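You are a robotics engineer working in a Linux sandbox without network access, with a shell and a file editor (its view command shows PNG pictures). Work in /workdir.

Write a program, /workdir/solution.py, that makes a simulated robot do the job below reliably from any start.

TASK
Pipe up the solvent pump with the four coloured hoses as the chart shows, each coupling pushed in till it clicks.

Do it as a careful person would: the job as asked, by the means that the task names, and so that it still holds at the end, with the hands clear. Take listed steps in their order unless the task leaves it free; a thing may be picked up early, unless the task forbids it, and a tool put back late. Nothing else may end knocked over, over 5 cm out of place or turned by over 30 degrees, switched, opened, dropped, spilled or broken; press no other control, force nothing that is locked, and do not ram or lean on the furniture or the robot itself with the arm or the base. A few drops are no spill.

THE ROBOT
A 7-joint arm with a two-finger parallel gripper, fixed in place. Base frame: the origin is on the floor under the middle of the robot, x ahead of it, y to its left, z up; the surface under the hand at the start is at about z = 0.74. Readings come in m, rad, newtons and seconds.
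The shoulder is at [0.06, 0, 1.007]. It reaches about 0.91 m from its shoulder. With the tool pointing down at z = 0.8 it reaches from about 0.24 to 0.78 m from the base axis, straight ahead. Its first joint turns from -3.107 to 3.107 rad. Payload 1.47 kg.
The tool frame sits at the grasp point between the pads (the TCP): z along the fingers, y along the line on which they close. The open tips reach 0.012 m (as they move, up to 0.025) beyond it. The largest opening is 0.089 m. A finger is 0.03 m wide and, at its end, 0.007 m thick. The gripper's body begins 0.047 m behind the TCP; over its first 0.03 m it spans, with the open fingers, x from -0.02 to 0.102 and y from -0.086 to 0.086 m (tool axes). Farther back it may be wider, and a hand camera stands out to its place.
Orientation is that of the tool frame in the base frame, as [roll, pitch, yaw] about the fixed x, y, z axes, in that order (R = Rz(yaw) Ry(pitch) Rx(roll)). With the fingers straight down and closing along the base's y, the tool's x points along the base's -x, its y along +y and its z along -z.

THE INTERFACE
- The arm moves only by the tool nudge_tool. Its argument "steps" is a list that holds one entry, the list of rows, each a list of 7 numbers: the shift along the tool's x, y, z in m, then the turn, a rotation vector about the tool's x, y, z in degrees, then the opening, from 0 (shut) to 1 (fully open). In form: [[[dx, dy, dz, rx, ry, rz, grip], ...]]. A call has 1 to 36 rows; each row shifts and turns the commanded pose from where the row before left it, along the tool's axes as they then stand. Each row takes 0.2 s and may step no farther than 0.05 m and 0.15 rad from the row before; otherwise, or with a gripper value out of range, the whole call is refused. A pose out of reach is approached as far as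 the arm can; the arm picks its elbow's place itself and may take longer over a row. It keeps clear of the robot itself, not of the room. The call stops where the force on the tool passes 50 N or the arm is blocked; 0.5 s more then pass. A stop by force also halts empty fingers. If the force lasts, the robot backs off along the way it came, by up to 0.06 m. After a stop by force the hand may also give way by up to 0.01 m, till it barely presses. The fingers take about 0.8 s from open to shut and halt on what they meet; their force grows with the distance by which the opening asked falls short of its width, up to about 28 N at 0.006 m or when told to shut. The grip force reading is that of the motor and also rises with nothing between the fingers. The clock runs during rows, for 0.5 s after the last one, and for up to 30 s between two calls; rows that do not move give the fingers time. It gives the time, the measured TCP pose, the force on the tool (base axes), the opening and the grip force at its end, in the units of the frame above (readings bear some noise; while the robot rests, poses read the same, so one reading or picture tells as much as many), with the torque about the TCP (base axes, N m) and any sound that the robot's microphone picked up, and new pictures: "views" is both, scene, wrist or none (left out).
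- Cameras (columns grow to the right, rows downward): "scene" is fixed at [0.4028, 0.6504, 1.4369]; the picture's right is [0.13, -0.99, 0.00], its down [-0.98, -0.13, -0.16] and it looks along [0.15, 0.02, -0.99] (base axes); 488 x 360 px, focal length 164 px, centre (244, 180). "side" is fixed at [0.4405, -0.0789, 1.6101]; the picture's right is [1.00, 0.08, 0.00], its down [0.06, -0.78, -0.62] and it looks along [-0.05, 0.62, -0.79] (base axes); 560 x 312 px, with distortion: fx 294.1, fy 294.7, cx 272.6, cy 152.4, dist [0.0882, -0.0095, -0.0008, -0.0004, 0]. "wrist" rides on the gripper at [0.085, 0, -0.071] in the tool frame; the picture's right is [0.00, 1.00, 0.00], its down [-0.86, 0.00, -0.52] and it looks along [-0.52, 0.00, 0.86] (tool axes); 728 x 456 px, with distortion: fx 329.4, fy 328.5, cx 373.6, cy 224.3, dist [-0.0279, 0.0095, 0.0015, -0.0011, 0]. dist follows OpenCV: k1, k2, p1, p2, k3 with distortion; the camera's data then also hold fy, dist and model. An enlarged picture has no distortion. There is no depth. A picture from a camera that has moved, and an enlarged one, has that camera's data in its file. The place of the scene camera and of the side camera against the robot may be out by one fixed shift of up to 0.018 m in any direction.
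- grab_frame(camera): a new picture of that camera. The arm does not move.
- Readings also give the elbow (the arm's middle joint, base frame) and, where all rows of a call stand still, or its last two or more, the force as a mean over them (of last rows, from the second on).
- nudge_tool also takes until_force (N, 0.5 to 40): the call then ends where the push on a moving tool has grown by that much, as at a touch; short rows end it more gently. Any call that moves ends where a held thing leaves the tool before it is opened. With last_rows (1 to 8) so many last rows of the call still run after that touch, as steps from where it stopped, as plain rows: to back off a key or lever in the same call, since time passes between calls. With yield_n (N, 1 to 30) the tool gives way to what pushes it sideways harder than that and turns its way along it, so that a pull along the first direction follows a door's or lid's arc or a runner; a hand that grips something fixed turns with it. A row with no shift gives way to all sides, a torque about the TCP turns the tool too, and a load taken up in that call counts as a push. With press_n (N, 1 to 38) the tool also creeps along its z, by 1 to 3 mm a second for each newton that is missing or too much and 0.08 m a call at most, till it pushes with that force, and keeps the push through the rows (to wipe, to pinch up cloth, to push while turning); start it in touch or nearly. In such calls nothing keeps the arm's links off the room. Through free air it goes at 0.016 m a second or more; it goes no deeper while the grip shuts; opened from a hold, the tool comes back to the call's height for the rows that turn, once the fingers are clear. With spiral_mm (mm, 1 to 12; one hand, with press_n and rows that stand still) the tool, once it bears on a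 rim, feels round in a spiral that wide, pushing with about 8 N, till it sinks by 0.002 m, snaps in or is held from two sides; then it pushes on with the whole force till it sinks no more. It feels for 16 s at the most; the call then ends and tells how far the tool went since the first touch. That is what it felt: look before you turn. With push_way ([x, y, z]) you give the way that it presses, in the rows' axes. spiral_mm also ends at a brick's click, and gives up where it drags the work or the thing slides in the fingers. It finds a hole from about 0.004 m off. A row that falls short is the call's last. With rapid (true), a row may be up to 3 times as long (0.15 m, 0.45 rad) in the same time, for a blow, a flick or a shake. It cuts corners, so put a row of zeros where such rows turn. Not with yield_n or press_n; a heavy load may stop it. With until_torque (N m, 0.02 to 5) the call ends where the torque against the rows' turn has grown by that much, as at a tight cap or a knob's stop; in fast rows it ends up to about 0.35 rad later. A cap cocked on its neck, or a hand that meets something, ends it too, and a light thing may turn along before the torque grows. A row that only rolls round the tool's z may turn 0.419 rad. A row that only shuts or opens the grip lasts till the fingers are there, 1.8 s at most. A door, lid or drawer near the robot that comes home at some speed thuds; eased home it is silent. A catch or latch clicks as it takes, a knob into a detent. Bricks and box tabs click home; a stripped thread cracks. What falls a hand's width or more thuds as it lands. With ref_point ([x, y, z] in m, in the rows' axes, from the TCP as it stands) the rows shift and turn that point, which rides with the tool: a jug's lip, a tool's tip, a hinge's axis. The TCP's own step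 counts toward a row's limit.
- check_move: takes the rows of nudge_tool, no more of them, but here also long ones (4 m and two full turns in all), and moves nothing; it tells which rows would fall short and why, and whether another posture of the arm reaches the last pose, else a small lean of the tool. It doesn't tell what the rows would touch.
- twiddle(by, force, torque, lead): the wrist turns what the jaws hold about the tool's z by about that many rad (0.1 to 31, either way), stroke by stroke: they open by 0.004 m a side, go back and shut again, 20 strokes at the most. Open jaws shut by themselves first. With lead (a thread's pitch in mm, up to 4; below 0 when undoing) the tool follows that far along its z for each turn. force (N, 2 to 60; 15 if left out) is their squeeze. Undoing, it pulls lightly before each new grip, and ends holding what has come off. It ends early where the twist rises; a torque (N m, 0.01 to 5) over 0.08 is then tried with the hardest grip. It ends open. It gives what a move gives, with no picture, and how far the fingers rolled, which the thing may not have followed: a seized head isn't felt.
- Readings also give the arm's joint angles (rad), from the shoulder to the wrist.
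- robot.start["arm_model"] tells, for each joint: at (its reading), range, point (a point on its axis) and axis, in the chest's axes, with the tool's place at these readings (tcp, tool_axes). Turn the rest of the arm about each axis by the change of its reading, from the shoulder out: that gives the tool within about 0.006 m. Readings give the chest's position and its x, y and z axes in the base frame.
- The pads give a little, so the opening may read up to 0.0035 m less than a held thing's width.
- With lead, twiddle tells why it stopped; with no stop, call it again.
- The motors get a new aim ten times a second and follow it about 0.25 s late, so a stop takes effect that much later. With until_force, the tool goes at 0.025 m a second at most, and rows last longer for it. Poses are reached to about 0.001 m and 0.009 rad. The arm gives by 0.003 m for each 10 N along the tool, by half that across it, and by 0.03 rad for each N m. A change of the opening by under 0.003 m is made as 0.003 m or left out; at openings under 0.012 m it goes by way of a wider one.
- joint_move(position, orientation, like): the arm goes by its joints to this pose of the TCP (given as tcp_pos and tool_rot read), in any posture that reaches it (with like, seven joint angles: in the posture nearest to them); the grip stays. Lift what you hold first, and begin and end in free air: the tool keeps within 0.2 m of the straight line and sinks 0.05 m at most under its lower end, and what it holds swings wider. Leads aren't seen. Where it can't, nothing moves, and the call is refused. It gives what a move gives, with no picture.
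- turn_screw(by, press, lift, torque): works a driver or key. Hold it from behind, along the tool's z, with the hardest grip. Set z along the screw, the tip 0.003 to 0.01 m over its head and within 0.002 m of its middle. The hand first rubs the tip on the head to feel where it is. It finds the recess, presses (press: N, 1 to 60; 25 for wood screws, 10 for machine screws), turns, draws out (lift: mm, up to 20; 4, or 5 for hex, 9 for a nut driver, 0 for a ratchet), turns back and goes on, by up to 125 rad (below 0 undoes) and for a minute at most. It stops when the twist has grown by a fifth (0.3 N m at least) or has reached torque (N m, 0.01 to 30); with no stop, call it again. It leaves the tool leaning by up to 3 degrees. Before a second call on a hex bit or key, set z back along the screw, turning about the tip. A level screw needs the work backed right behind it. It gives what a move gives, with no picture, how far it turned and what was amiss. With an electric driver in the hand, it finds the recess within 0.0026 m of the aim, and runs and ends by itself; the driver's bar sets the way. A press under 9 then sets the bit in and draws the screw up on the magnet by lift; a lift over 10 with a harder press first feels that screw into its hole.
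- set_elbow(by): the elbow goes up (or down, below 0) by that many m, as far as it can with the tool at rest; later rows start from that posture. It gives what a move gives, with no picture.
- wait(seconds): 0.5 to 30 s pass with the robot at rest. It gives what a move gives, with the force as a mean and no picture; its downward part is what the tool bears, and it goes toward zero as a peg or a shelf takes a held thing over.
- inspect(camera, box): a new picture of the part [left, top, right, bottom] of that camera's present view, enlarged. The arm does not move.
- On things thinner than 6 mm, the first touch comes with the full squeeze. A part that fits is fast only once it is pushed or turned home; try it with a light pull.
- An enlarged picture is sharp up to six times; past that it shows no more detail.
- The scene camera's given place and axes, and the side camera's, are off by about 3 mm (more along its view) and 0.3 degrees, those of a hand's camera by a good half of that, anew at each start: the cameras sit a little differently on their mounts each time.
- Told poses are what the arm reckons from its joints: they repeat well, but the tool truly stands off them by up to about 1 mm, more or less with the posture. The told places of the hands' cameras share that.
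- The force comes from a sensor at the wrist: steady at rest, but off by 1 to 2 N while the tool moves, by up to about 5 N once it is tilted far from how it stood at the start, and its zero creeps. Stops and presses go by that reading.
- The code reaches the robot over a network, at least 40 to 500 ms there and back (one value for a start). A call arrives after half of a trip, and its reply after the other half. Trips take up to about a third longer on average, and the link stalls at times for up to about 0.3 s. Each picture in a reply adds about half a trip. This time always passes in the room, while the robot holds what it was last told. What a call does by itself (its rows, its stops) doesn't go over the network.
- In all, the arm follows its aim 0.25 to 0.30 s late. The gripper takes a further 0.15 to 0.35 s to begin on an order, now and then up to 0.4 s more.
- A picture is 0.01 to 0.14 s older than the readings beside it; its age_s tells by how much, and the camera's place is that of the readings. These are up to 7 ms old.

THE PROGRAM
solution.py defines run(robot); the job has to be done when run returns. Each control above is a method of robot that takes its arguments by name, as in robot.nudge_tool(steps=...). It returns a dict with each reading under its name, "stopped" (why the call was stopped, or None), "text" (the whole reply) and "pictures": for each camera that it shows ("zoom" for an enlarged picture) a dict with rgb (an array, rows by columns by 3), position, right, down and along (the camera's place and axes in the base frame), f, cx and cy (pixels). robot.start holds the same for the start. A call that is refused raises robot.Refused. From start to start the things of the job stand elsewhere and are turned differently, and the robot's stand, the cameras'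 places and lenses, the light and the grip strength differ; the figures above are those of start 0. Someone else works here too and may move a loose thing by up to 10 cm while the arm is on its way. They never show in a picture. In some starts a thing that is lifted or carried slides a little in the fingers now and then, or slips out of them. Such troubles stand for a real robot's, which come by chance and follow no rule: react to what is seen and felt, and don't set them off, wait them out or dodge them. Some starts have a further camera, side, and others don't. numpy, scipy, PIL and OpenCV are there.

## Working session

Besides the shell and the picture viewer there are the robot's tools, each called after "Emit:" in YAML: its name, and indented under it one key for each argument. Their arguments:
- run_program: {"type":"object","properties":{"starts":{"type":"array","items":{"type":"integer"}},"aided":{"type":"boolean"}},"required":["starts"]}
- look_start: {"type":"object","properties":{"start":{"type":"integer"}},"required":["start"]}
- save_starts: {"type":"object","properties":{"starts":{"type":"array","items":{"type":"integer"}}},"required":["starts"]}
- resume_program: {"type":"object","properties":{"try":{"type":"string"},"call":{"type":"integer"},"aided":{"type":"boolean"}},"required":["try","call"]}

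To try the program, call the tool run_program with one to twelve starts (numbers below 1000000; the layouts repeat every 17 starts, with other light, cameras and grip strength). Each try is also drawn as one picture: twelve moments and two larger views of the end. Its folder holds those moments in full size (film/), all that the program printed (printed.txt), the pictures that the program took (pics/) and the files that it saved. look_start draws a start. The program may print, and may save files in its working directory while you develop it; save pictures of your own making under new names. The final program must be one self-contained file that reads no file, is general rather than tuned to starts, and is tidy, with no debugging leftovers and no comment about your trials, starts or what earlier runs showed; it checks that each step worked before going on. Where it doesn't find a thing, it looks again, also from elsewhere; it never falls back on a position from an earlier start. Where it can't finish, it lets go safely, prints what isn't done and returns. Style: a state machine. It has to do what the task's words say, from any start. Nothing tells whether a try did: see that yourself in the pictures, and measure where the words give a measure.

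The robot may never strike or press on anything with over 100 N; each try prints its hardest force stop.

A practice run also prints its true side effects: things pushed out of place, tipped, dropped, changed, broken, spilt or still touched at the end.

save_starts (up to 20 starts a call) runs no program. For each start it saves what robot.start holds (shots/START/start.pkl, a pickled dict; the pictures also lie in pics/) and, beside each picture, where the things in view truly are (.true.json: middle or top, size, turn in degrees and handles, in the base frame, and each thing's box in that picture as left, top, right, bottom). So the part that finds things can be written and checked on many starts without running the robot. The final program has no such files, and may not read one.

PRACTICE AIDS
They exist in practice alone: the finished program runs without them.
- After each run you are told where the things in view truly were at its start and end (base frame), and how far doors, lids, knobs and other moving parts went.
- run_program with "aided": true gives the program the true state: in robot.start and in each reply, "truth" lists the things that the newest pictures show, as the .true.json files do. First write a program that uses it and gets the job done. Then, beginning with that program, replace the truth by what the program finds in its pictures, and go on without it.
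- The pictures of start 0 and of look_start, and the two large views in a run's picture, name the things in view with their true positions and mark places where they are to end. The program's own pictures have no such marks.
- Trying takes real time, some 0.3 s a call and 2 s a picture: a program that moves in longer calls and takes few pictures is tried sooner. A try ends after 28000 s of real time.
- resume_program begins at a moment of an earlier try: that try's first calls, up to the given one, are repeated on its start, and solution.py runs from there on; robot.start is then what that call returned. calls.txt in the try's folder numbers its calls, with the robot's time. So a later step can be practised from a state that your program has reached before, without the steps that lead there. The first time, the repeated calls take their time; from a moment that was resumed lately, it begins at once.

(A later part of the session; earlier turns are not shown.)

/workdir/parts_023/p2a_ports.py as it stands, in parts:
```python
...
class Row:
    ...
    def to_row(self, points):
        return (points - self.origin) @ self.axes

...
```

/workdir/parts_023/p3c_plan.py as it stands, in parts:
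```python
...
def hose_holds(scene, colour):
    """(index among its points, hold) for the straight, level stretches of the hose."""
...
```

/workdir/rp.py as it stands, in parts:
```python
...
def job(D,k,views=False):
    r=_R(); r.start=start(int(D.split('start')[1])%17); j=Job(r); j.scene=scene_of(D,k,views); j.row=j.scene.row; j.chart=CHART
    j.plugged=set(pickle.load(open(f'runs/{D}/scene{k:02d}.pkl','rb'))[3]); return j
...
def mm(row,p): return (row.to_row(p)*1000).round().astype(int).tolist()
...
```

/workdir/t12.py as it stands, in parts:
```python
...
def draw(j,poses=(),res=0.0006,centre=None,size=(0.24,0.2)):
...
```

```bash
cd /workdir && cat parts/p2b_hoses.py parts/p3_arm.py
```

```text
# ---------------------------------------------------------------------------- couplings and hoses

SLEEVE_RADIUS, NIPPLE_RADIUS, HOSE_RADIUS = 0.0078, 0.0036, 0.00245
CONE_BASE_RADIUS, CONE_END_RADIUS = 0.0045, 0.0034
CONE_END, SLEEVE_REAR, SLEEVE_FRONT, NIPPLE_END = -0.0228, -0.0124, 0.0116, 0.0225
CHAMFER = 0.0006
RESTING_HEIGHT = 0.0075
HOSE_LENGTH = 0.3

# weight, and places along and across a coupling where its colour is to be seen (or, below 0, is not)
COUPLING_PATTERN = [(0.6, list(product([-0.009, -0.003, 0.003, 0.009], [-0.005, 0.0, 0.005]))),
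                    (0.4, [(-0.027, 0.0), (-0.030, 0.0), (-0.033, 0.0), (-0.036, 0.0)]),
                    (-0.3, [(-0.018, 0.0), (0.019, 0.0)]),
                    (-0.3, [(0.027, 0.0), (0.031, 0.0), (0.035, 0.0)]),
                    (-0.8, list(product([-0.008, 0.0, 0.008], [-0.011, 0.011])))]


class Coupling:
    """A coupling's middle and the way its nipple points."""

    def __init__(self, colour, values):
        self.colour, self.values = colour, np.array(values, float)
        self.middle, self.heading, self.pitch = self.values[:3], wrap(values[3]), values[4]
        self.axis = heading_vector(self.heading, self.pitch)
        self.side = heading_vector(self.heading + np.pi / 2)

    def at(self, along, across=0.0):
        return self.middle + np.multiply.outer(along, self.axis) + np.multiply.outer(across, self.side)

    def balls(self):
        """Balls (middle, radius) that make up its body and the stub of hose behind it."""
        along, radii = np.array([(s, SLEEVE_RADIUS) for s in np.linspace(-0.007, 0.006, 4)]
                                + [(s, NIPPLE_RADIUS) for s in (-0.028, -0.022, -0.017, 0.015, 0.02)]).T
        return np.c_[self.at(along), radii]

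    def in_line(self, view, points):
        """Which points that view sees in line with the sleeve."""
        rays = points - view.position
        rays /= np.linalg.norm(rays, axis=1, keepdims=True)
        gaps = np.cross(rays[:, None], self.at(np.linspace(-0.009, 0.009, 4)) - view.position)
        return np.linalg.norm(gaps, axis=2).min(axis=1) < SLEEVE_RADIUS + 0.003

    def outline(self, view, held):
        """The borders of its coloured parts as that view has them. In the fingers, its sides don't count."""
        sight = view.position - self.middle
        ahead = sight @ self.axis
        near = sight - ahead * self.axis
        graze = np.arccos(SLEEVE_RADIUS / max(np.linalg.norm(near), 0.01))
        near /= np.linalg.norm(near)
        front, rear = ahead > SLEEVE_FRONT, ahead < SLEEVE_REAR
        arc = np.linspace(-1.0, 1.0, 7)
        flanks = np.pi + np.array([-1.0, -0.85, 0.85, 1.0])
        # place along the axis, radius, angles from the near side, way out along the axis (0: sideways), shown
        arcs = [(s, SLEEVE_RADIUS, [-graze, graze], 0, not held) for s in np.linspace(-0.0095, 0.009, 7)] + [
            (SLEEVE_FRONT - CHAMFER, SLEEVE_RADIUS, 0.9 * arc, 1, not front),
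            (SLEEVE_FRONT, NIPPLE_RADIUS, 0.6 * arc, 1, front),
            (SLEEVE_FRONT, SLEEVE_RADIUS - CHAMFER, flanks, 1, front),
            (SLEEVE_REAR + CHAMFER / 2, SLEEVE_RADIUS - CHAMFER / 2, arc, -1, not rear),
            (SLEEVE_REAR, CONE_BASE_RADIUS, (1.3 if held else 0.8) * arc, -1, rear),
            (SLEEVE_REAR, SLEEVE_RADIUS - CHAMFER, flanks, -1, rear),
            (CONE_END, HOSE_RADIUS if rear else CONE_END_RADIUS, (1.0 if held else 0.4) * arc[::2], 1, True)]
        along, radius, angle, way, shown = np.array([(s, r, a, w, k) for s, r, angles, w, k in arcs for a in angles]).T
        radial = np.outer(np.cos(angle), near) + np.outer(np.sin(angle), np.cross(self.axis, near))
        sideways = (way == 0)[:, None]
        return (self.at(along) + radius[:, None] * radial, np.where(sideways, self.axis, np.cross(self.axis, radial)),
                np.where(sideways, radial, np.outer(way, self.axis)), shown > 0)

    def refined(self, views, spread, reaches, held=False):
        """The coupling fitted to these views, and the share of its outline that matched in each."""
        values, shares = fit_outline(lambda trial, view: Coupling(self.colour, trial).outline(view, held), self.values,
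                                     spread, [(view, view.tint(self.colour)) for view in views], reaches)
        return Coupling(self.colour, values), shares

    def likeness(self, views):
        """1 where the views show sleeve, white gap and hose in their places, with nothing beside or ahead."""
        score = 0.0
        for weight, places in COUPLING_PATTERN:
            points = self.at(*np.array(places).T)
            hits = seen = 0.0
            for view in views:
                pixels = view.project(points)
                shown = sample(view.open, pixels, 0)
                hits += shown @ sample(view.mask(self.colour), pixels, 0)
                seen += shown.sum()
            score += weight * (hits + 0.3) / (seen + 1.0)
        return score


class Scene:
    """What several views agree on within a box (in the row's axes): the couplings, and points along each hose."""

    def __init__(self, row, views, low, high):
        self.row, self.views = row, views
        grid = np.mgrid[tuple(slice(a, b, 0.0025) for a, b in zip(low, high))]
        points = row.to_base(grid.reshape(3, -1).T)
        coloured = [np.any([view.mask(colour) for colour in HUES], axis=0).astype(np.uint8) for view in views]
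        for view, mask in zip(views, coloured):
            bare = view.open * (1 - cv2.dilate(mask, np.ones((3, 3), np.uint8)))
            points = points[sample(bare, view.project(points), 0) == 0]
        pixels = [view.project(points) for view in views]
        shown = [sample(view.open, p, 0) > 0 for view, p in zip(views, pixels)]
        self.couplings, self.hoses = [], {}
        for colour in HUES:
            hits, girth = [], np.inf
            for view, other, p, seen in zip(views, coloured, pixels, shown):
                own = view.mask(colour).astype(np.uint8)
                mended = cv2.morphologyEx(own, cv2.MORPH_CLOSE, np.ones((7, 7), np.uint8)) * other
                size = sample(cv2.distanceTransform(mended, cv2.DIST_L2, 5), p) - 0.4
                hidden = (sample(other, p, 0) > 0) & (sample(mended, p, 0) == 0)
                hits.append(seen & (sample(own.astype(np.float32), p) > 0.3))
                girth = np.where(seen & ~hidden, np.minimum(girth, size * view.depth(points) / view.focal[0]), girth)
            filled = (np.sum(hits, axis=0) >= np.clip(np.sum(shown, axis=0), 2, 3)) & (girth > 0.0)
            hose, hits = points[filled], np.array(hits)[:, filled]
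            for coupling in self.find_couplings(colour, hose, girth[filled]):
                hits &= ~np.array([coupling.in_line(view, hose) for view in views])
                self.couplings.append(coupling)
            self.hoses[colour] = self.trace(colour, hose[hits.sum(axis=0) >= 2])

    def find_couplings(self, colour, points, girth):
        """Try the places where the hose's colour is as thick as a sleeve."""
        views = [view.only(colour) for view in self.views]
        local = self.row.to_row(points)
        girth = np.where((local[:, 0] < 0.04) & (local[:, 2] > 0.006) & (local[:, 2] < 0.05), girth, 0)
        found = []
        for _ in range(5):
            if not len(girth) or girth.max() < 0.0035:
                break
            around = np.linalg.norm(points - points[np.argmax(girth)], axis=1)
            middle = points[(around < 0.014) & (girth > 0.7 * girth.max())].mean(axis=0)
            girth = np.where(around < 0.018, 0, girth)
            trials = [max((Coupling(colour, [*(middle + shift * heading_vector(heading)), heading, 0.0])
                           for heading in np.radians(np.arange(first, first + 60, 10)) for shift in (-0.004, 0, 0.004)),
                          key=lambda trial: trial.likeness(views)) for first in range(0, 360, 60)]
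            fits = []
            for trial in sorted(trials, key=lambda trial: -trial.likeness(views))[:2]:
                coupling, shares = trial.refined(views, [0.005, 0.005, 0.005, 0.3, 0.2], (0.004, 0.003, 0.002))
                seated = self.row.port_of(coupling) is not None
                fits.append((coupling.likeness(views) + 0.5 * np.sort(shares)[-2:].mean() + 0.3 * seated, coupling))
            found.append(max(fits, key=lambda item: item[0]))
        best = []
        for quality, coupling in sorted(found, key=lambda item: -item[0]):
            if quality > 0.95 and all(np.linalg.norm(coupling.middle - other.middle) > 0.014 for other in best):
                best.append(coupling)
        return best[:2]

    def trace(self, colour, points):
        """Thin the space that a hose fills down to points along its middle, 5 mm or so apart."""
        tree, free, middles = cKDTree(points * [1, 1, 0.4]), np.ones(len(points), bool), np.zeros((0, 3))
        crowds = tree.query_ball_point(tree.data, 0.0045)
        for index in np.argsort([-len(crowd) for crowd in crowds]):
            if free[index] and len(crowds[index]) > 2:
                free[crowds[index]] = False
                middles = np.vstack([middles, points[crowds[index]].mean(axis=0)])
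        steps = 0.001 * np.mgrid[-3:4, -3:4, -8:9:2].reshape(3, -1).T
        near = (middles[:, None] + steps).reshape(-1, 3)
        score = sum(sample(cv2.GaussianBlur(view.mask(colour).astype(np.float32), (0, 0), 1.5), view.project(near))
                    for view in self.views)
        weights = (np.exp(8 * score) * (near[:, 2] > self.row.table + 0.001)).reshape(len(middles), len(steps))
        return middles + weights @ steps / (weights.sum(axis=1, keepdims=True) + 1e-9)

    def obstacles(self, couplings, colour=None):
        """Balls on these couplings and on all hoses but the one of that colour."""
        return np.vstack([hose_balls(points) for own, points in self.hoses.items() if own != colour]
                         + [coupling.balls() for coupling in couplings])

    def shows(self, colour, port):
        """How well the views agree that a sleeve of that colour stands in front of the port, from 0 to 1."""
        points = self.row.port(port) - np.outer([0.006, 0.012, 0.018], self.row.inward)
        views = [view.only(colour) for view in self.views]
        shown = np.array([sample(view.open, view.project(points), 0) > 0 for view in views])
        hits = np.array([sample(view.mask(colour), view.project(points), 0) for view in views])
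        return (hits[shown].sum() + 1) / (shown.sum() + 1)

    def gap_at(self, port):
        """How far the sleeve that was found in this port stands off the face."""
        return max((-self.row.to_row(coupling.middle)[0] - SLEEVE_FRONT for coupling in self.couplings
                    if self.row.port_of(coupling) == port), default=0.0)

    def lies_under(self, colour, other):
        """Whether the other hose cuts this one in two, in more than one view."""
        votes = 0
        for view in self.views:
            _, pieces = cv2.connectedComponents(view.mask(colour).astype(np.uint8))
            touching = (pieces > 0) & (cv2.dilate(view.mask(other).astype(np.uint8), np.ones((5, 5), np.uint8)) > 0)
            pixels = np.argwhere(touching & (np.bincount(pieces.ravel())[pieces] > 12))
            pairs = pixels[cKDTree(pixels).query_pairs(14, output_type="ndarray")]
            votes += np.any(pieces[pairs[:, 0, 0], pairs[:, 0, 1]] != pieces[pairs[:, 1, 0], pairs[:, 1, 1]])
        return votes >= 2


def hose_balls(points):
    return np.c_[points, np.full(len(points), HOSE_RADIUS)]


def length_along(trace, start):
    """How far along the hose each point of its trace lies from the start; hidden stretches are bridged."""
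    points = np.vstack([start, trace])
    steps = np.linalg.norm(points[:, None] - points, axis=2)
    return dijkstra(np.where(steps < 0.012, steps, np.where(steps < 0.04, 1.4 * steps, 0)), indices=0)[1:]

# ---------------------------------------------------------------------------- the arm

FULL_OPENING = 0.0887
LEAST_REACH = 0.29


class Kinematics:
    """The arm's chain, for choosing a posture that keeps every joint off its limits."""

    def __init__(self, start):
        model = start["arm_model"]
        chest, axes = np.array(start["chest position"]), np.array(start["chest axes"])
        self.zero = np.array(model["at"])
        self.low, self.high = np.array(model["range"]).T
        # with the upper arm sunk below level, the forearm comes too near the robot's own stand
        self.low[1], self.high[1] = -1.65, 1.65
        self.points = chest + np.array(model["point"]) @ axes
        self.axes = np.array(model["axis"]) @ axes
        self.axes /= np.linalg.norm(self.axes, axis=1, keepdims=True)
        self.tcp = chest + np.array(model["tcp"]) @ axes
        self.tool = Rotation.from_matrix((np.array(model["tool_axes"]) @ axes).T).as_matrix()

    def forward(self, joints):
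        """The tool's position and axes, and the Jacobian."""
        turns = Rotation.from_rotvec(self.axes * (joints - self.zero)[:, None]).as_matrix()
        rot, shift, points, axes = np.eye(3), np.zeros(3), [], []
        for point, axis, own in zip(self.points, self.axes, turns):
            points.append(rot @ point + shift)
            axes.append(rot @ axis)
            rot = rot @ own
            shift = points[-1] - rot @ point
        position, axes = rot @ self.tcp + shift, np.array(axes)
        return position, rot @ self.tool, np.vstack([np.cross(axes, position - np.array(points)).T, axes.T])

    def solve(self, joints, position, rot, rounds=30):
        """Joint angles near the given ones that reach the pose, limits aside; None if out of reach."""
        joints = joints.copy()
        for _ in range(rounds):
            at, axes, jacobian = self.forward(joints)
            error = np.r_[position - at, turn_between(axes, rot)]
            if np.abs(error).max() < 5e-4:
                return joints
            step = jacobian.T @ np.linalg.solve(jacobian @ jacobian.T + 1e-4 * np.eye(6), error)
            joints += step * min(1.0, 0.4 / np.abs(step).max())
        return None

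    def shifted(self, joints, position):
        """Joint angles near the given ones that bring the tool to the position, whichever way it then points."""
        for _ in range(6):
            at, _, jacobian = self.forward(joints)
            joints = np.clip(joints + np.linalg.pinv(jacobian[:3], 0.05) @ (position - at), self.low, self.high)
        return joints

    def within_reach(self, position, rot):
        """That pose, moved away from the robot or towards it as far as the arm's reach demands."""
        outward = position * [1, 1, 0] / np.linalg.norm(position[:2])
        position = position + max(0.0, LEAST_REACH - position @ outward) * outward
        while position @ outward > 0.45 and next(self.postures(position + 0.02 * outward, rot), None) is None:
            position = position - 0.02 * outward
        return position, rot

    def margin(self, joints, poses):
        """The least distance from a joint limit while the tool goes through the poses."""
        least = np.minimum(joints - self.low, self.high - joints).min()
        for (p0, r0), (p1, r1) in zip(poses, poses[1:]):
            swing = turn_between(r0, r1)
            count = int(max(np.linalg.norm(p1 - p0) / 0.08, np.linalg.norm(swing) / 0.5)) + 1
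            for share in np.arange(1, count + 1) / count:
                joints = self.solve(joints, p0 + share * (p1 - p0), turn(share * swing) @ r0, 12)
                if joints is None:
                    return -np.inf
                least = min(least, np.minimum(joints - self.low, self.high - joints).min())
        return least

    def postures(self, position, rot):
        """Postures that reach the pose, from the elbow upright to the elbow swung out."""
        bearing = np.arctan2(position[1], position[0] - self.points[0][0])
        for lean, swing in [(0.2, 0.0), (0.4, 0.7), (0.7, 1.0), (1.0, 1.2), (1.3, 1.3)]:
            for side in (1, -1) if swing else (1,):
                seed = np.array([bearing + side * swing, lean, -side * swing * 1.4, 2.0, side * lean * swing, 0.9, 0.0])
                seed[6] = wrap(np.dot(turn_between(self.forward(seed)[1], rot), rot[:, 2]))
                joints = self.solve(seed, position, rot)
                if joints is not None:
                    joints[6] = wrap(joints[6])
                    yield joints

    def best_posture(self, poses, present=None):
        """(margin, joints) for going through the poses; the present posture is kept if it has room."""
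        best = (-np.inf, None)
        if present is not None:
            best = (self.margin(present, poses), present)
        for joints in self.postures(*poses[0]):
            if best[0] > 0.2:
                break
            margin = self.margin(joints, poses)
            if margin > best[0]:
                best = (margin, joints)
        return best


class Arm:
    """Moves the tool to poses in the base frame and keeps the latest readings."""

    def __init__(self, robot):
        self.robot = robot
        self.chain = Kinematics(robot.start)
        self.sounds = Counter()
        self.take(robot.start)
        self.aim, self.aim_rot = self.position, self.rot
        self.grip = min(1.0, self.opening / FULL_OPENING)

    def take(self, reply):
        self.reply = reply
        self.position = np.array(reply["tcp_pos"], float)
        self.rot = Rotation.from_euler("xyz", reply["tool_rot"]).as_matrix()
        self.force = np.array(reply.get("mean force", reply["wrist_force"]), float)
        self.opening = float(reply["opening"])
        self.joints = np.array(reply["joint angles"], float)
        self.sounds.update(sound for sound in ("snap", "pop") if sound in str(reply.get("heard")))

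    def move(self, *poses, opening=None, step=0.04, rest=0, loaded=False, **options):
        """Go in straight lines through the poses (position, axes). True if the last one was reached.

        With loaded, the tool is expected to give way, and its aim is not reset to where it stands.
        """
        if opening is not None:
            self.grip = float(np.clip(opening / FULL_OPENING, 0.0, 1.0))
        rows, position, rot = [], self.aim, self.aim_rot
        for goal, goal_rot in poses:
            swing = turn_between(rot, goal_rot)
            count = int(max(np.linalg.norm(goal - position) / step, np.linalg.norm(swing) / 0.13)) + 1
            for _ in range(count):
                rows.append([*(rot.T @ (goal - position) / count), *np.degrees(rot.T @ swing / count), self.grip])
                rot = turn(swing / count) @ rot
            position, rot = np.array(goal, float), goal_rot
        rows += [[0.0] * 6 + [self.grip]] * rest
        for first in range(0, len(rows), 36):
            self.take(self.robot.nudge_tool(steps=[np.array(rows[first:first + 36]).tolist()], **options))
            if self.reply["stopped"]:
                break
        self.aim, self.aim_rot = position, rot
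        astray = (np.linalg.norm(self.position - position) > 0.003
                  or np.linalg.norm(turn_between(self.rot, rot)) > 0.025)
        if self.reply["stopped"] or (astray and not loaded):
            self.aim, self.aim_rot = self.position, self.rot
            return False
        return True

    def set_opening(self, opening, loaded=False):
        self.move(opening=opening, rest=3, loaded=loaded)

    def venture(self, poses, force):
        """Take what is held through the poses by feel. If it catches, go back the same way and return False."""
        way = [(self.aim, self.aim_rot)]
        for pose in poses:
            self.move(pose, step=0.02, until_force=force)
            if self.reply["stopped"]:
                if self.opening > 0.0008:
                    self.move(*way[:0:-1], (way[0][0] + 0.003 * UP, way[0][1]), step=0.02, until_force=5)
                return False
            way.append(pose)
        return True

    def change_posture(self, joints):
        """Go by the joints to that posture, in short steps that keep the tool near the straight line."""
        chain, start, origin = self.chain, self.joints, self.position
        goal = chain.forward(joints)[0]
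        count = int(np.abs(joints - start)[:6].max() / 0.8) + 1
        for share in np.arange(1, count + 1) / count:
            like = chain.shifted(start + share * (joints - start), origin + share * (goal - origin))
            position, rot, _ = chain.forward(like)
            try:
                self.take(self.robot.joint_move(position=position.tolist(), like=like.tolist(),
                                                orientation=Rotation.from_matrix(rot).as_euler("xyz").tolist()))
            except self.robot.Refused:
                return False
            self.aim, self.aim_rot = self.position, self.rot
            if self.reply["stopped"]:
                return False
        return True
```

```bash
cd /workdir && cat rp.py t14.py wv.py ms.sh mk.sh build.sh; python3 sm.py runs/023_start94
```

```text
# decision replay: job(run, round) gives a Job with that survey's scene
from t4 import *
exec(compile(open('/workdir/parts/p4_job.py').read(),'p4_job.py','exec'))
CHART={'red': [6, 7], 'yellow': [2, 5], 'green': [1, 4], 'blue': [0, 3]}
def scene_of(D,k,views=False):
    f=f'cache/{D}_{k}.pkl'
    if not os.path.exists(f):
        row,V=views_of('runs/'+D,k); sc=Scene(row,V,*IN_FRONT)
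        if np.sum(np.vstack(list(sc.hoses.values()))[:,2]>row.table+.06)>2: sc=Scene(row,V,*IN_FRONT_TALL)
        pickle.dump((row.values,[(c.colour,c.values) for c in sc.couplings],sc.hoses,{(a,b):sc.lies_under(a,b) for a in HUES for b in HUES if a!=b}),open(f,'wb'))
    rv,cs,hs,lu=pickle.load(open(f,'rb'))
    sc=Scene.__new__(Scene); sc.row=Row(*rv); sc.couplings=[Coupling(*c) for c in cs]; sc.hoses=hs; sc.lies_under=lambda a,b:lu[a,b]
    sc.views=views_of('runs/'+D,k)[1] if views else []
    return sc
class _R: pass
def job(D,k,views=False):
    r=_R(); r.start=start(int(D.split('start')[1])%17); j=Job(r); j.scene=scene_of(D,k,views); j.row=j.scene.row; j.chart=CHART
    j.plugged=set(pickle.load(open(f'runs/{D}/scene{k:02d}.pkl','rb'))[3]); return j
def rounds(D): return range(1,len(glob.glob(f'runs/{D}/scene*.pkl'))+1)
def opts(j):
    j.choose(); return ' '.join(f"{o[2][0]}{'' if o[4] is None else o[4]}{o[1].__name__.split('_')[-1][:2]}:{o[0]:.1f}" for o in j.options)
def mm(row,p): return (row.to_row(p)*1000).round().astype(int).tolist()
if __name__=='__main__':
    for D in sys.argv[1:]:
        for k in rounds(D):
            if k<=25 and not (D=='019_start50' and k>8): scene_of(D,k)
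from t12 import *
ims=[];L=[]
for a in sys.argv[1:]:
    D,k,colour=a.split(':'); j=job(D,int(k),True); j.colour=colour; j.target=(j.loose(colour) or [None])[0]
    st=j.prepare_pull() if len(j.free_ports(colour))==1 else j.prepare_fetch()
    print(a,st.__name__,j.target and desc(j.row,j.target),j.plan and (round(j.plan[0].ease,2),j.plan[0].opening,[mm(j.row,p) for p,_ in [j.plan[0][1:3]]+j.plan[1]]))
    if j.plan: ims.append(draw(j,[(j.plan[0][1:3],j.plan[0].opening),(j.plan[1][-1],0.004)],centre=j.plan[0].position,size=(.3,.26),res=.0008)); L.append(a[4:])
mont(ims,5,'v/a.png',1,L)
# python3 wv.py DIR:k[:view] ...  -> montage of one survey view per round
from t4 import *
ims=[];L=[]
for a in sys.argv[1:]:
    p=a.split(':'); row,V=views_of('runs/'+p[0],int(p[1])); v=V[int(p[2]) if len(p)>2 else 2]
    ims.append(cv2.rotate(v.rgb[20:330,60:668,::-1].clip(0,255).astype(np.uint8),cv2.ROTATE_180)); L.append(a)
mont(ims,3,'v/a.png',1,L)
#!/bin/bash
# montage of scenes: ms.sh run first last [cols]
python3 - "$@" <<'P'
from mont import *
import glob
D=sys.argv[1]; F=sorted(glob.glob(f'runs/{D}/scene*.png'))[int(sys.argv[2])-1:int(sys.argv[3])]
mont([cv2.imread(f)[55:290,40:540] for f in F],int(sys.argv[4]) if len(sys.argv)>4 else 5,'v/a.png',0.7,[f[-6:-4] for f in F])
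P
#!/bin/bash
# mk.sh RUN CALL [rounds]: build a solution that goes on from that call with a survey
cat > x_tmp.py <<Q
DEV_START=${1##*start}
def DEV_BEGIN(j):
    _restore(j, '$1', $2); j.rounds = 0; j.failures = Counter(); j.mishaps = []
    return j.survey
MOST_ROUNDS=${3:-8}
Q
./build.sh x_tmp.py
#!/bin/bash
cd /workdir
python3 - "$@" <<'P'
import glob,sys
t='\n\n\n'.join(open(f).read().strip('\n') for f in sorted(glob.glob('parts/p*.py')))+'\n'
if 'final' not in sys.argv: t+=open('dev.py').read()
for a in sys.argv[1:]:
    if a.endswith('.py'): t+=open(a).read()
open('solution.py','w').write(t)
compile(t,'solution.py','exec')
print(t.count('\n'),'lines')
P
== runs/023_start94
#1@28
#2@45 fetch yellow o4.0 z131.2 [74,-159,132]>[-130,-130]
#3@80 grasp green[-82,185,8]h36p-2>1 z27.0 OK15N
#4@136 grasp green[-175,6,9]h-57p4>4 z26.3 OK25N
#5@183 fetch yellow o4.0 z125.5 [-14,-58,127]>[-100,130]
#6@210 grasp yellow[-94,52,8]h-25p0>5 z27.4 OK15N
#7@263 pull yellow[-64,34,10]h8p18 o4.0 z129.1 [-81,19,130]>[-73,34]
#8@299 pull yellow[-78,39,8]h19p1 o4.0 z135.3 [-71,9,136]>[-52,28]
#9@334 pull yellow[-65,38,8]h11p-0 o0.0 z30.4 [-51,41,26]>[-61,86] MISS
#10@370 pull yellow[-33,59,10]h-4p6 o4.0 z124.4 [-50,43,125]>[-75,39]
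#11@405 grasp yellow[-87,45,8]h19p1>2 z111.5 FAIL sh [0.25 0.17] open 0.0316
#12@438 grasp yellow[-55,5,9]h2p3>2 z112.0 FAIL sh [0.94 0.08] open 0.0223
#13@473 grasp yellow[-48,-11,8]h-6p2>2 z110.5 FAIL sh [0.78 0.19] open 0.0223
#14@498 pull yellow o4.3 z31.6 [-73,7,32]>[-137,28]
#15@531 grasp yellow[-127,-4,11]h-48p-19>2 z43.7 FAIL sh [0.97 0.97] open 0.0316
#16@558 grasp yellow[-127,-4,11]h-48p-19>2 z41.2 FAIL sh [1.   0.97] open 0.0319
#17@583 fetch red o19.6 z95.2 [-212,102,25]>[-225,-140] MISS
#18@616 pull yellow[-127,-4,11]h-48p-18 o4.0 z28.2 [-102,50,28]>[-119,88] !632:4N
#19@655 grasp blue[-61,-128,8]h-8p3>3 z26.2 OK13N
#20@716 grasp blue[-110,159,8]h43p-2>0 z31.0 OK15N
#21@765 fetch red o20.4 z93.2 [-219,90,25]>[-225,-140] MISS
#22@798 pull yellow[-37,-14,11]h-124p-17 o4.3 z73.5 [-36,-48,75]>[-46,75] !805:5N
#23@819 fetch red o19.9 z92.5 [-205,118,25]>[-225,-140] MISS
#24@848 pull yellow o4.3 z77.4 [-38,-62,78]>[-82,-30] !859:7N
#25@877 shove yellow[-18,-93,29]h-1p5>5 <pop> no0Nd19.3
#26@910 pull green o4.0 z39.9 [-70,-29,41]>[-147,-5]
#27@936 pull green o4.0 z41.3 [-70,-32,42]>[-169,33] <pop>
#28@965 shove blue[-12,15,30]h-2p-0>3 no33Nd10.6
#29@1012 pull green[-34,-56,8]h-36p-2 o4.0 z26.1 [-75,-26,26]>[-139,-3]
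#30@1039 grasp green[-110,-45,9]h-54p-6>4 z27.3 no35Nd10.1
#31@1088 shove green[-17,-36,31]h-2p-0>4 !1110:6N(: the force on the tool passed it) no15Nd-0.6
#32@1132 shove green[-18,-36,31]h-4p1>4 no35Nd4.3
#33@1167 shove green[-17,-36,30]h-2p3>4 no36Nd4.2
#34@1202 shove green[-18,-36,31]h-3p-2>4 no35Nd2.5
#35@1238 shove green[-18,-37,29]h-1p4>4 no36Nd3.9
#36@1273 shove green[-18,-36,31]h-2p-2>4 no34Nd4.1
#37@1308
```

```bash
cd /workdir && python3 t14.py 023_start61:9:green; python3 wv.py 023_start61:9:0 023_start61:9:1 023_start61:9:2; cat t12.py | head -40
```

```text
023_start61:9:green next_option None None
# why is there no room at a coupling? draws the scene round it
from rp import *
col={'red':(0,0,220),'green':(0,150,0),'blue':(220,60,0),'yellow':(0,180,220)}
def draw(j,poses=(),res=0.0006,centre=None,size=(0.24,0.2)):
    sc=j.scene; c0=j.row.to_row(centre); W,H=int(size[0]/res),int(size[1]/res); im=np.full((H,W,3),235,np.uint8)
    px=lambda P:(lambda L:np.c_[(c0[1]-L[:,1])/res+W/2,(c0[0]-L[:,0])/res+H/2].astype(int))(sc.row.to_row(np.reshape(P,(-1,3))))
    a,b=px(j.row.to_base([[0,.269,0],[0,-.269,0]])); cv2.line(im,tuple(a.tolist()),tuple(b.tolist()),(0,0,0),1)
    for c,P in sc.hoses.items():
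        for q,p in zip(px(P),P):
            h=p[2]-sc.row.table; cv2.circle(im,tuple(q.tolist()),int(.0025/res),col[c],-1 if h<.005 else 1 if h<0.012 else 2)
    for c in sc.couplings:
        a,b,d=[tuple(q.tolist()) for q in px(c.at(np.array([-.006,.006,.0225])))]; cv2.line(im,a,b,col[c.colour],int(.014/res)); cv2.line(im,a,d,(0,0,0),2)
    for (p,r),op in poses:
        for s in (1,-1):
            Q=px(p+np.array([[-.015,s*op/2,.025],[.015,s*op/2,.025],[.015,s*(op/2+.008),.025],[-.015,s*(op/2+.008),.025]])@r.T)
            cv2.polylines(im,[Q.astype(np.int32)],True,(60,60,60),1)
    return im
if __name__=='__main__':
    ims=[];L=[]
    for a in sys.argv[1:]:
        D,k,colour=a.split(':'); j=job(D,int(k))
        for c in j.loose(colour)[:1]:
            room,pose,op=sleeve_grasp(j.scene,c,c); print(a,desc(j.row,c),round(room*1000,1),op,round((pose[0][2]-j.row.table)*1000,1))
            ims.append(draw(j,[(pose,op)],centre=c.middle,size=(.16,.16),res=.0005)); L.append(a[4:])
    mont(ims,6,'v/a.png',1,L)Traceback (most recent call last):
  File "/workdir/t14.py", line 8, in <module>
    mont(ims,5,'v/a.png',1,L)
    ~~~~^^^^^^^^^^^^^^^^^^^^^
  File "/workdir/mont.py", line 3, in mont
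    h=max(i.shape[0] for i in ims); w=max(i.shape[1] for i in ims)
ValueError: max() iterable argument is empty
```

View /workdir/v/a.png

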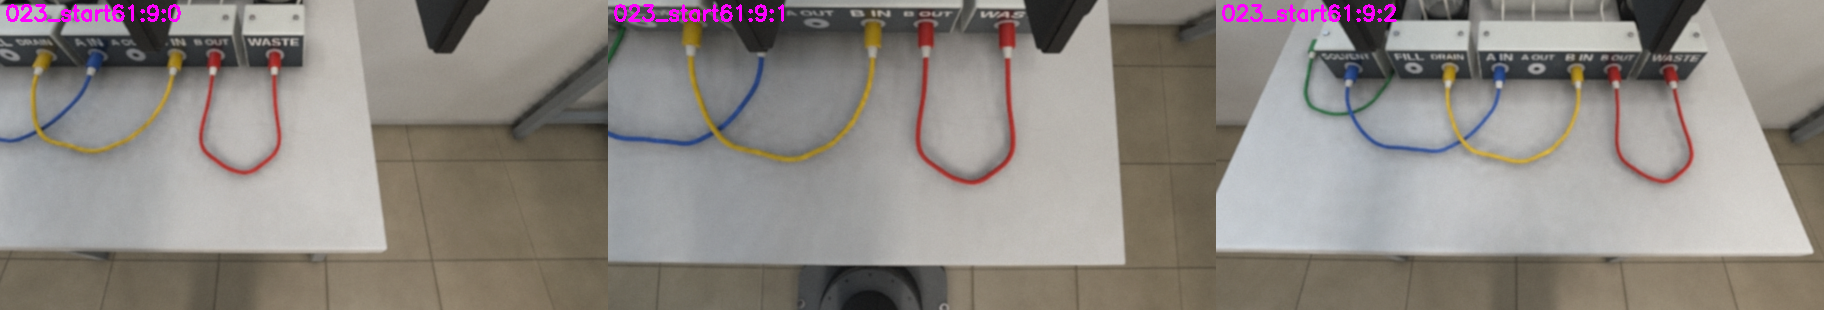

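```bash
cd /workdir && cat > t15.py <<'E'
from t12 import *
D,k,colour=sys.argv[1].split(':'); j=job(D,int(k),True); row=j.row
tr=j.scene.hoses[colour]
o=np.argsort(row.to_row(tr)[:,1])
print([mm(row,p) for p in tr[o]])
print('holds',[(mm(row,h.position),round(h.ease,1),h.opening) for i,h in hose_holds(j.scene,colour)])
cv2.imwrite('v/a.png',draw(j,[],centre=tr.mean(axis=0),size=(.3,.26),res=.0006))
E
python3 t15.py 023_start61:1:green; grep -n "" runs/023_start61/printed.txt | tail -5; Q=1 python3 sm.py runs/019_start44 runs/016_start* | head -40
```

```text
[[-24, 190, 5], [-33, 194, 6], [-35, 195, 6], [-40, 198, 6], [-42, 200, 5], [-49, 205, 6], [-51, 207, 6], [-54, 211, 6], [-58, 219, 7], [-59, 223, 6], [-59, 226, 4], [-61, 233, 5], [-62, 238, 4], [-62, 246, 3], [-61, 249, 3], [-60, 255, 3], [-60, 258, 3], [-59, 264, 4], [-57, 270, 5], [-55, 275, 5], [-53, 280, 5], [-49, 286, 5], [-45, 290, 4], [-40, 294, 4], [-36, 296, 4], [-28, 301, 4], [38, 302, 27], [-21, 302, 5], [-18, 303, 4], [-13, 304, 4], [-7, 305, 5], [-2, 306, 5], [1, 306, 4], [9, 307, 6], [13, 307, 6], [16, 308, 5], [21, 309, 5], [26, 309, 5], [29, 310, 4]]
holds []
1:Not connected: FILL, A OUT
== runs/019_start44
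#1@27 fetch green o19.5 z30.3 [-60,233,25]>[-225,-150] MISS
#4@162 fetch green o4.5 z26.3 [-61,245,25]>[-225,-190]
#8@367 pull green[-92,11,9]h-6p-7 o3.9 z27.8 [-164,29,29]>[-124,22]
#9@400 pull green[-63,-5,9]h-6p-4 o3.9 z29.1 [-160,46,30]>[-128,62]
#11@491 fetch red o4.8 z26.3 [-219,9,25]>[-225,-190]
#14@638
== runs/016_start1
#6@256 pull yellow[-80,11,10]h24p-8 o4.0 z27.8 [-140,-15,29]>[-160,-90]
#7@282 pull yellow[-78,-38,14]h1p-0 o4.0 z26.0 [-187,-75,25]>[-170,-20]
#8@310 pull yellow[-68,-42,9]h-18p-3 o4.0 z25.8 [-152,-22,25]>[-170,-70]
#9@336 pull yellow[-75,-53,8]h-25p-3 o4.0 z25.6 [-176,-85,26]>[-140,-130]
#13@494
== runs/016_start10
#1@31 fetch green o4.6 z25.5 [-61,241,25]>[-205,-160]
#3@122 pull red[-90,-120,9]h26p-0 o4.2 z25.8 [-162,-157,25]>[-140,-110]
#4@160 pull red[-78,-89,8]h30p-0 o4.2 z25.5 [-120,-113,25]>[-100,-130]
#10@480 fetch yellow o4.6 z26.2 [-174,-63,25]>[-225,-140]
#12@586 pull yellow[-78,-62,8]h-30p-0 o4.6 z26.1 [-138,-28,25]>[-160,-40]
#14@678
== runs/016_start11
#4@167 pull blue[-83,153,9]h31p-1 o4.0 z26.1 [-158,109,26]>[-150,160]
#7@293 pull red[-69,-111,7]h21p1 o4.4 z26.1 [-120,-130,25]>[-140,-150]
#9@356 grasp green[-61,155,9]h-29p1>1 z44.7 FAIL sh [0.86 0.94] open 0.032
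#12@476
== runs/016_start13
#5@236 fetch blue grasp yellow[-136,-270,7]h-32p2>5 z26.2 OK14N !274:4N
#7@346 fetch blue o4.3 z25.8 [-223,-225,25]>[-185,90]
#10@507
== runs/016_start15
#3@120 fetch green o4.6 z24.7 [-55,263,25]>[-185,-100]
#6@241 grasp green[-107,-3,9]h42p-6>1 z32.0 no26Nd4.1
#7@286 shove green[-16,139,29]h-0p6>1 OK18N
#8@314 pull green[-69,-7,9]h-28p-8 o3.8 z29.2 [-152,43,30]>[-180,80]
#9@339 pull green o4.6 z25.1 [-146,80,25]>[-170,90]
#10@367 pull green[-104,172,10]h77p-10 o4.6 z34.3 [-79,145,35]>[-80,170] !377:3N
#11@394 pull green[-108,173,10]h82p-9 o3.8 z29.2 [-113,118,30]>[-100,140]
#15@566
== runs/016_start2
#3@138 grasp yellow[-90,-76,8]h29p1>2 z26.3 no27Nd6.2
```

View /workdir/v/a.png

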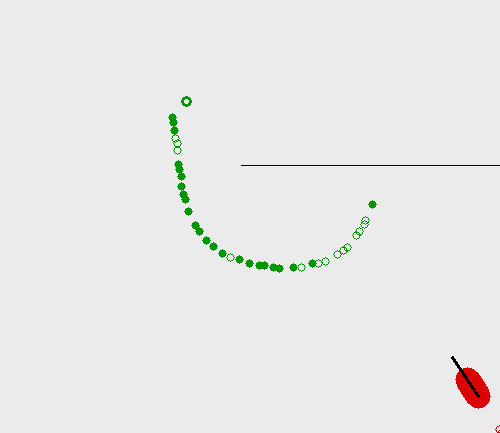

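```bash
cd /workdir && python3 wv.py 023_start94:3 023_start94:6 023_start94:7 023_start94:8 023_start94:11 023_start94:14 023_start94:15 023_start94:19 023_start94:22; python3 sm.py runs/023_start77
```

```text
== runs/023_start77
#1@28
#2@42 fetch yellow o4.0 z129.3 [75,-156,131]>[-130,-130]
#3@87 grasp green[-81,184,9]h36p-2>1 z27.2 OK16N
#4@140 pull green o4.0 z26.4 [-185,68,25]>[-164,34]
#5@178 grasp green[-82,-28,15]h-39p-2>4 z38.9 OK16N
#6@227 grasp red[-92,39,9]h6p1>7 z26.9 !239:5N carry->let_go
#7@264 grasp red[-94,38,8]h7p1>7 z26.8 !279:6N carry->let_go
#8@293 grasp yellow[-65,-92,8]h-53p-1>2 z45.3 FAIL sh [0.92 1.  ] open 0.0224
#9@312 grasp yellow[-67,-94,9]h-42p-0>2 !320:3N z43.5 FAIL sh [0.89 0.83] open 0.022
#10@333 grasp yellow[-76,-85,9]h-49p-5>2 !342:3N z33.2 OK12N
#11@390 pull yellow o0.0 z47.7 [-75,203,49]>[-98,-55] MISS
#12@423 pull yellow o19.6 z161.3 [-58,201,48]>[-111,-49] MISS
#13@443 pull yellow o4.0 z43.4 [-85,196,44]>[-85,-48] !456:7N !460:4N
#14@483 pull yellow o0.0 z128.6 [-97,125,129]>[-113,-50] MISS
#15@514 pull yellow o4.0 z53.8 [-67,126,55]>[-63,8]
#16@544 grasp yellow[-64,70,13]h-143p-21>5 z31.0 ALIGNFAIL !567:4N
#17@584 pull yellow o4.4 z88.2 [-68,-14,89]>[-85,-11]
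#18@613 grasp blue[-60,-133,8]h-9p2>3 z27.0 OK15N
#19@675 grasp blue[-81,162,9]h29p-3>0 z27.5 no11Nd-2.8 no10Nd-2.8 no9Nd-2.8 no12Nd-2.8 no12Nd-2.7 OK14N
#20@750 pull yellow o4.0 z45.4 [-37,-13,46]>[-130,-23]
#21@777 grasp yellow[-120,-54,9]h48p2>5 z27.0 OK14N
#22@830 fetch red o4.8 z26.4 [-225,102,25]>[-225,-140]
#23@863 grasp red[-103,-69,9]h21p1>6 z27.0 OK14N
#24@913 grasp red[-82,-273,8]h-28p1>7 z28.6 OK15N
#25@958
```

View /workdir/v/a.png

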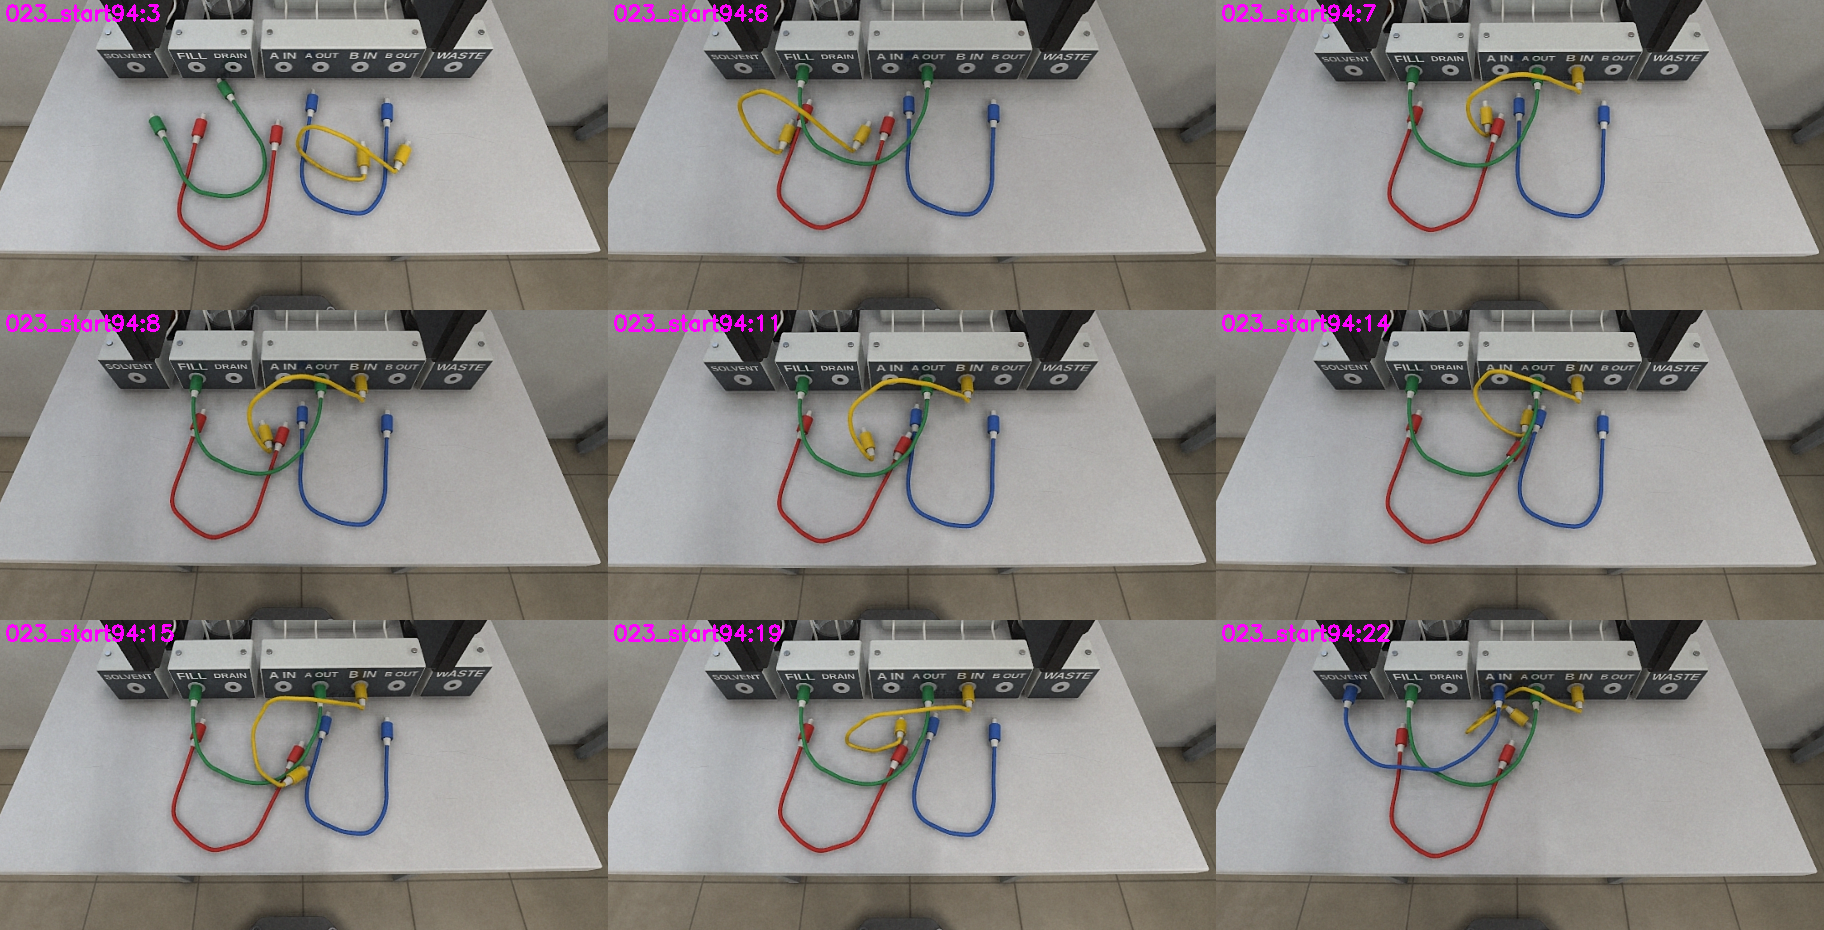

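```bash
cd /workdir && python3 wv.py 023_start94:24 023_start94:25 023_start94:26 023_start94:28 023_start94:30 023_start94:32; sed -n '/^85[5-9] /,/^876 /p' runs/023_start94/moves.txt | cut -c1-190 | head -30
```

```text
855 nudge_tool 1946.4 [0.4616, -0.0724, 0.8226] [3.14, -0.002, -2.105] [-0.7, 1.0, 0.2] 0.0199 [1.295, 1.159, -1.63, 2.347, 1.229, 1.328, 1.084]  
856 nudge_tool 1948.0 [0.4615, -0.0729, 0.8164] [3.141, -0.002, -2.105] [-0.6, 0.9, 0.0] 0.0199 [1.292, 1.161, -1.613, 2.351, 1.243, 1.316, 1.079]  
857 nudge_tool 1949.7 [0.4617, -0.073, 0.8165] [-3.14, 0.0, -2.103] [0.7, 0.3, 0.1] 0.0043 [1.292, 1.161, -1.613, 2.351, 1.244, 1.314, 1.079]  
858 nudge_tool 1951.7 [0.4663, -0.098, 0.8285] [3.14, 0.002, -2.105] [-0.4, 2.7, -2.5] 0.0043 [1.21, 1.15, -1.63, 2.309, 1.216, 1.337, 1.035]  
859 nudge_tool 1953.2 [0.4658, -0.098, 0.8344] [3.138, 0.011, -2.103] [0.4, 2.9, -6.6] 0.0043 [1.211, 1.136, -1.646, 2.307, 1.201, 1.344, 1.035] stopped in row 1: the force on the tool chang
860 nudge_tool 1955.3 [0.4613, -0.073, 0.8216] [-3.136, -0.014, -2.112] [0.0, -0.8, -0.9] 0.0043 [1.304, 1.162, -1.627, 2.351, 1.227, 1.314, 1.098]  
861 nudge_tool 1957.0 [0.4618, -0.0722, 0.8216] [-3.136, -0.012, -2.112] [-0.9, 1.0, -0.2] 0.0223 [1.304, 1.162, -1.625, 2.349, 1.227, 1.316, 1.1]  
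862 nudge_tool 1960.2 [0.4617, -0.0715, 0.8813] [-3.136, -0.014, -2.112] [-1.0, 0.9, 0.0] 0.0223 [1.337, 1.134, -1.784, 2.302, 1.098, 1.419, 1.133]  
863 nudge_tool 1969.8 [0.3705, -0.0687, 1.0107] [-3.137, -0.012, -2.112] [-0.9, 1.1, 0.1] 0.0604 [1.531, 1.159, -2.262, 2.342, 0.785, 1.7, 1.091]  
864 nudge_tool 1972.3 [0.2991, -0.2586, 1.044] [-3.131, -0.005, 3.135] [-0.7, 1.0, 0.2] 0.0883 [0.892, 0.997, -2.232, 2.176, 0.724, 1.676, 1.609]  
866 nudge_tool 1974.8 [0.4294, -0.13, 0.9791] [-3.135, -0.415, 3.138] [-1.0, 1.0, -0.5] 0.0883 [0.93, 1.178, -1.857, 1.838, 0.737, 1.925, 2.047]  
868 nudge_tool 1977.2 [0.2985, -0.0097, 1.0676] [-3.134, 0.005, -3.138] [-0.8, 1.0, -0.1] 0.0883 [1.539, 1.41, -2.538, 2.327, 0.696, 2.066, 2.03]  
870 nudge_tool 1979.5 [0.4295, 0.1106, 0.9783] [-3.138, -0.421, -3.138] [-1.1, 1.1, -0.3] 0.0883 [1.335, 1.375, -1.995, 1.796, 0.977, 2.267, 2.431]  
872 nudge_tool 1981.2 [0.3694, 0.1112, 1.0081] [-3.14, -0.415, -3.139] [-0.8, 1.1, -0.7] 0.0883 [1.482, 1.374, -2.11, 1.941, 0.846, 2.302, 2.365]  
873 joint_move 1983.9 [0.3459, 0.1543, 1.0088] [2.466, 0.639, -1.243] [-1.1, 1.4, -0.9] 0.0883 [1.422, 0.555, -1.504, 1.859, 0.641, 2.185, 0.775]  {'position': [0.346147817242189, 0.15394597
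874 joint_move 1986.6 [0.3228, 0.1967, 1.0085] [-2.47, 0.105, 1.175] [-1.2, 1.1, -0.4] 0.0883 [1.119, -0.103, -0.737, 2.051, 0.335, 1.716, -0.78]  {'position': [0.3228956344843785, 0.1966919
875 joint_move 1989.3 [0.2997, 0.2401, 1.0087] [3.14, -0.002, 3.14] [-0.8, 0.9, 0.2] 0.0883 [0.791, -0.469, -0.005, 2.367, 0.0, 1.244, -2.354]  {'position': [0.2996434517265679, 0.2394379340
876 nudge_tool 1990.5 [0.2995, 0.2391, 1.0392] [3.14, -0.002, 3.142] [-0.9, 1.1, 0.0] 0.0883 [0.791, -0.48, -0.007, 2.288, 0.0, 1.333, -2.356]  
```

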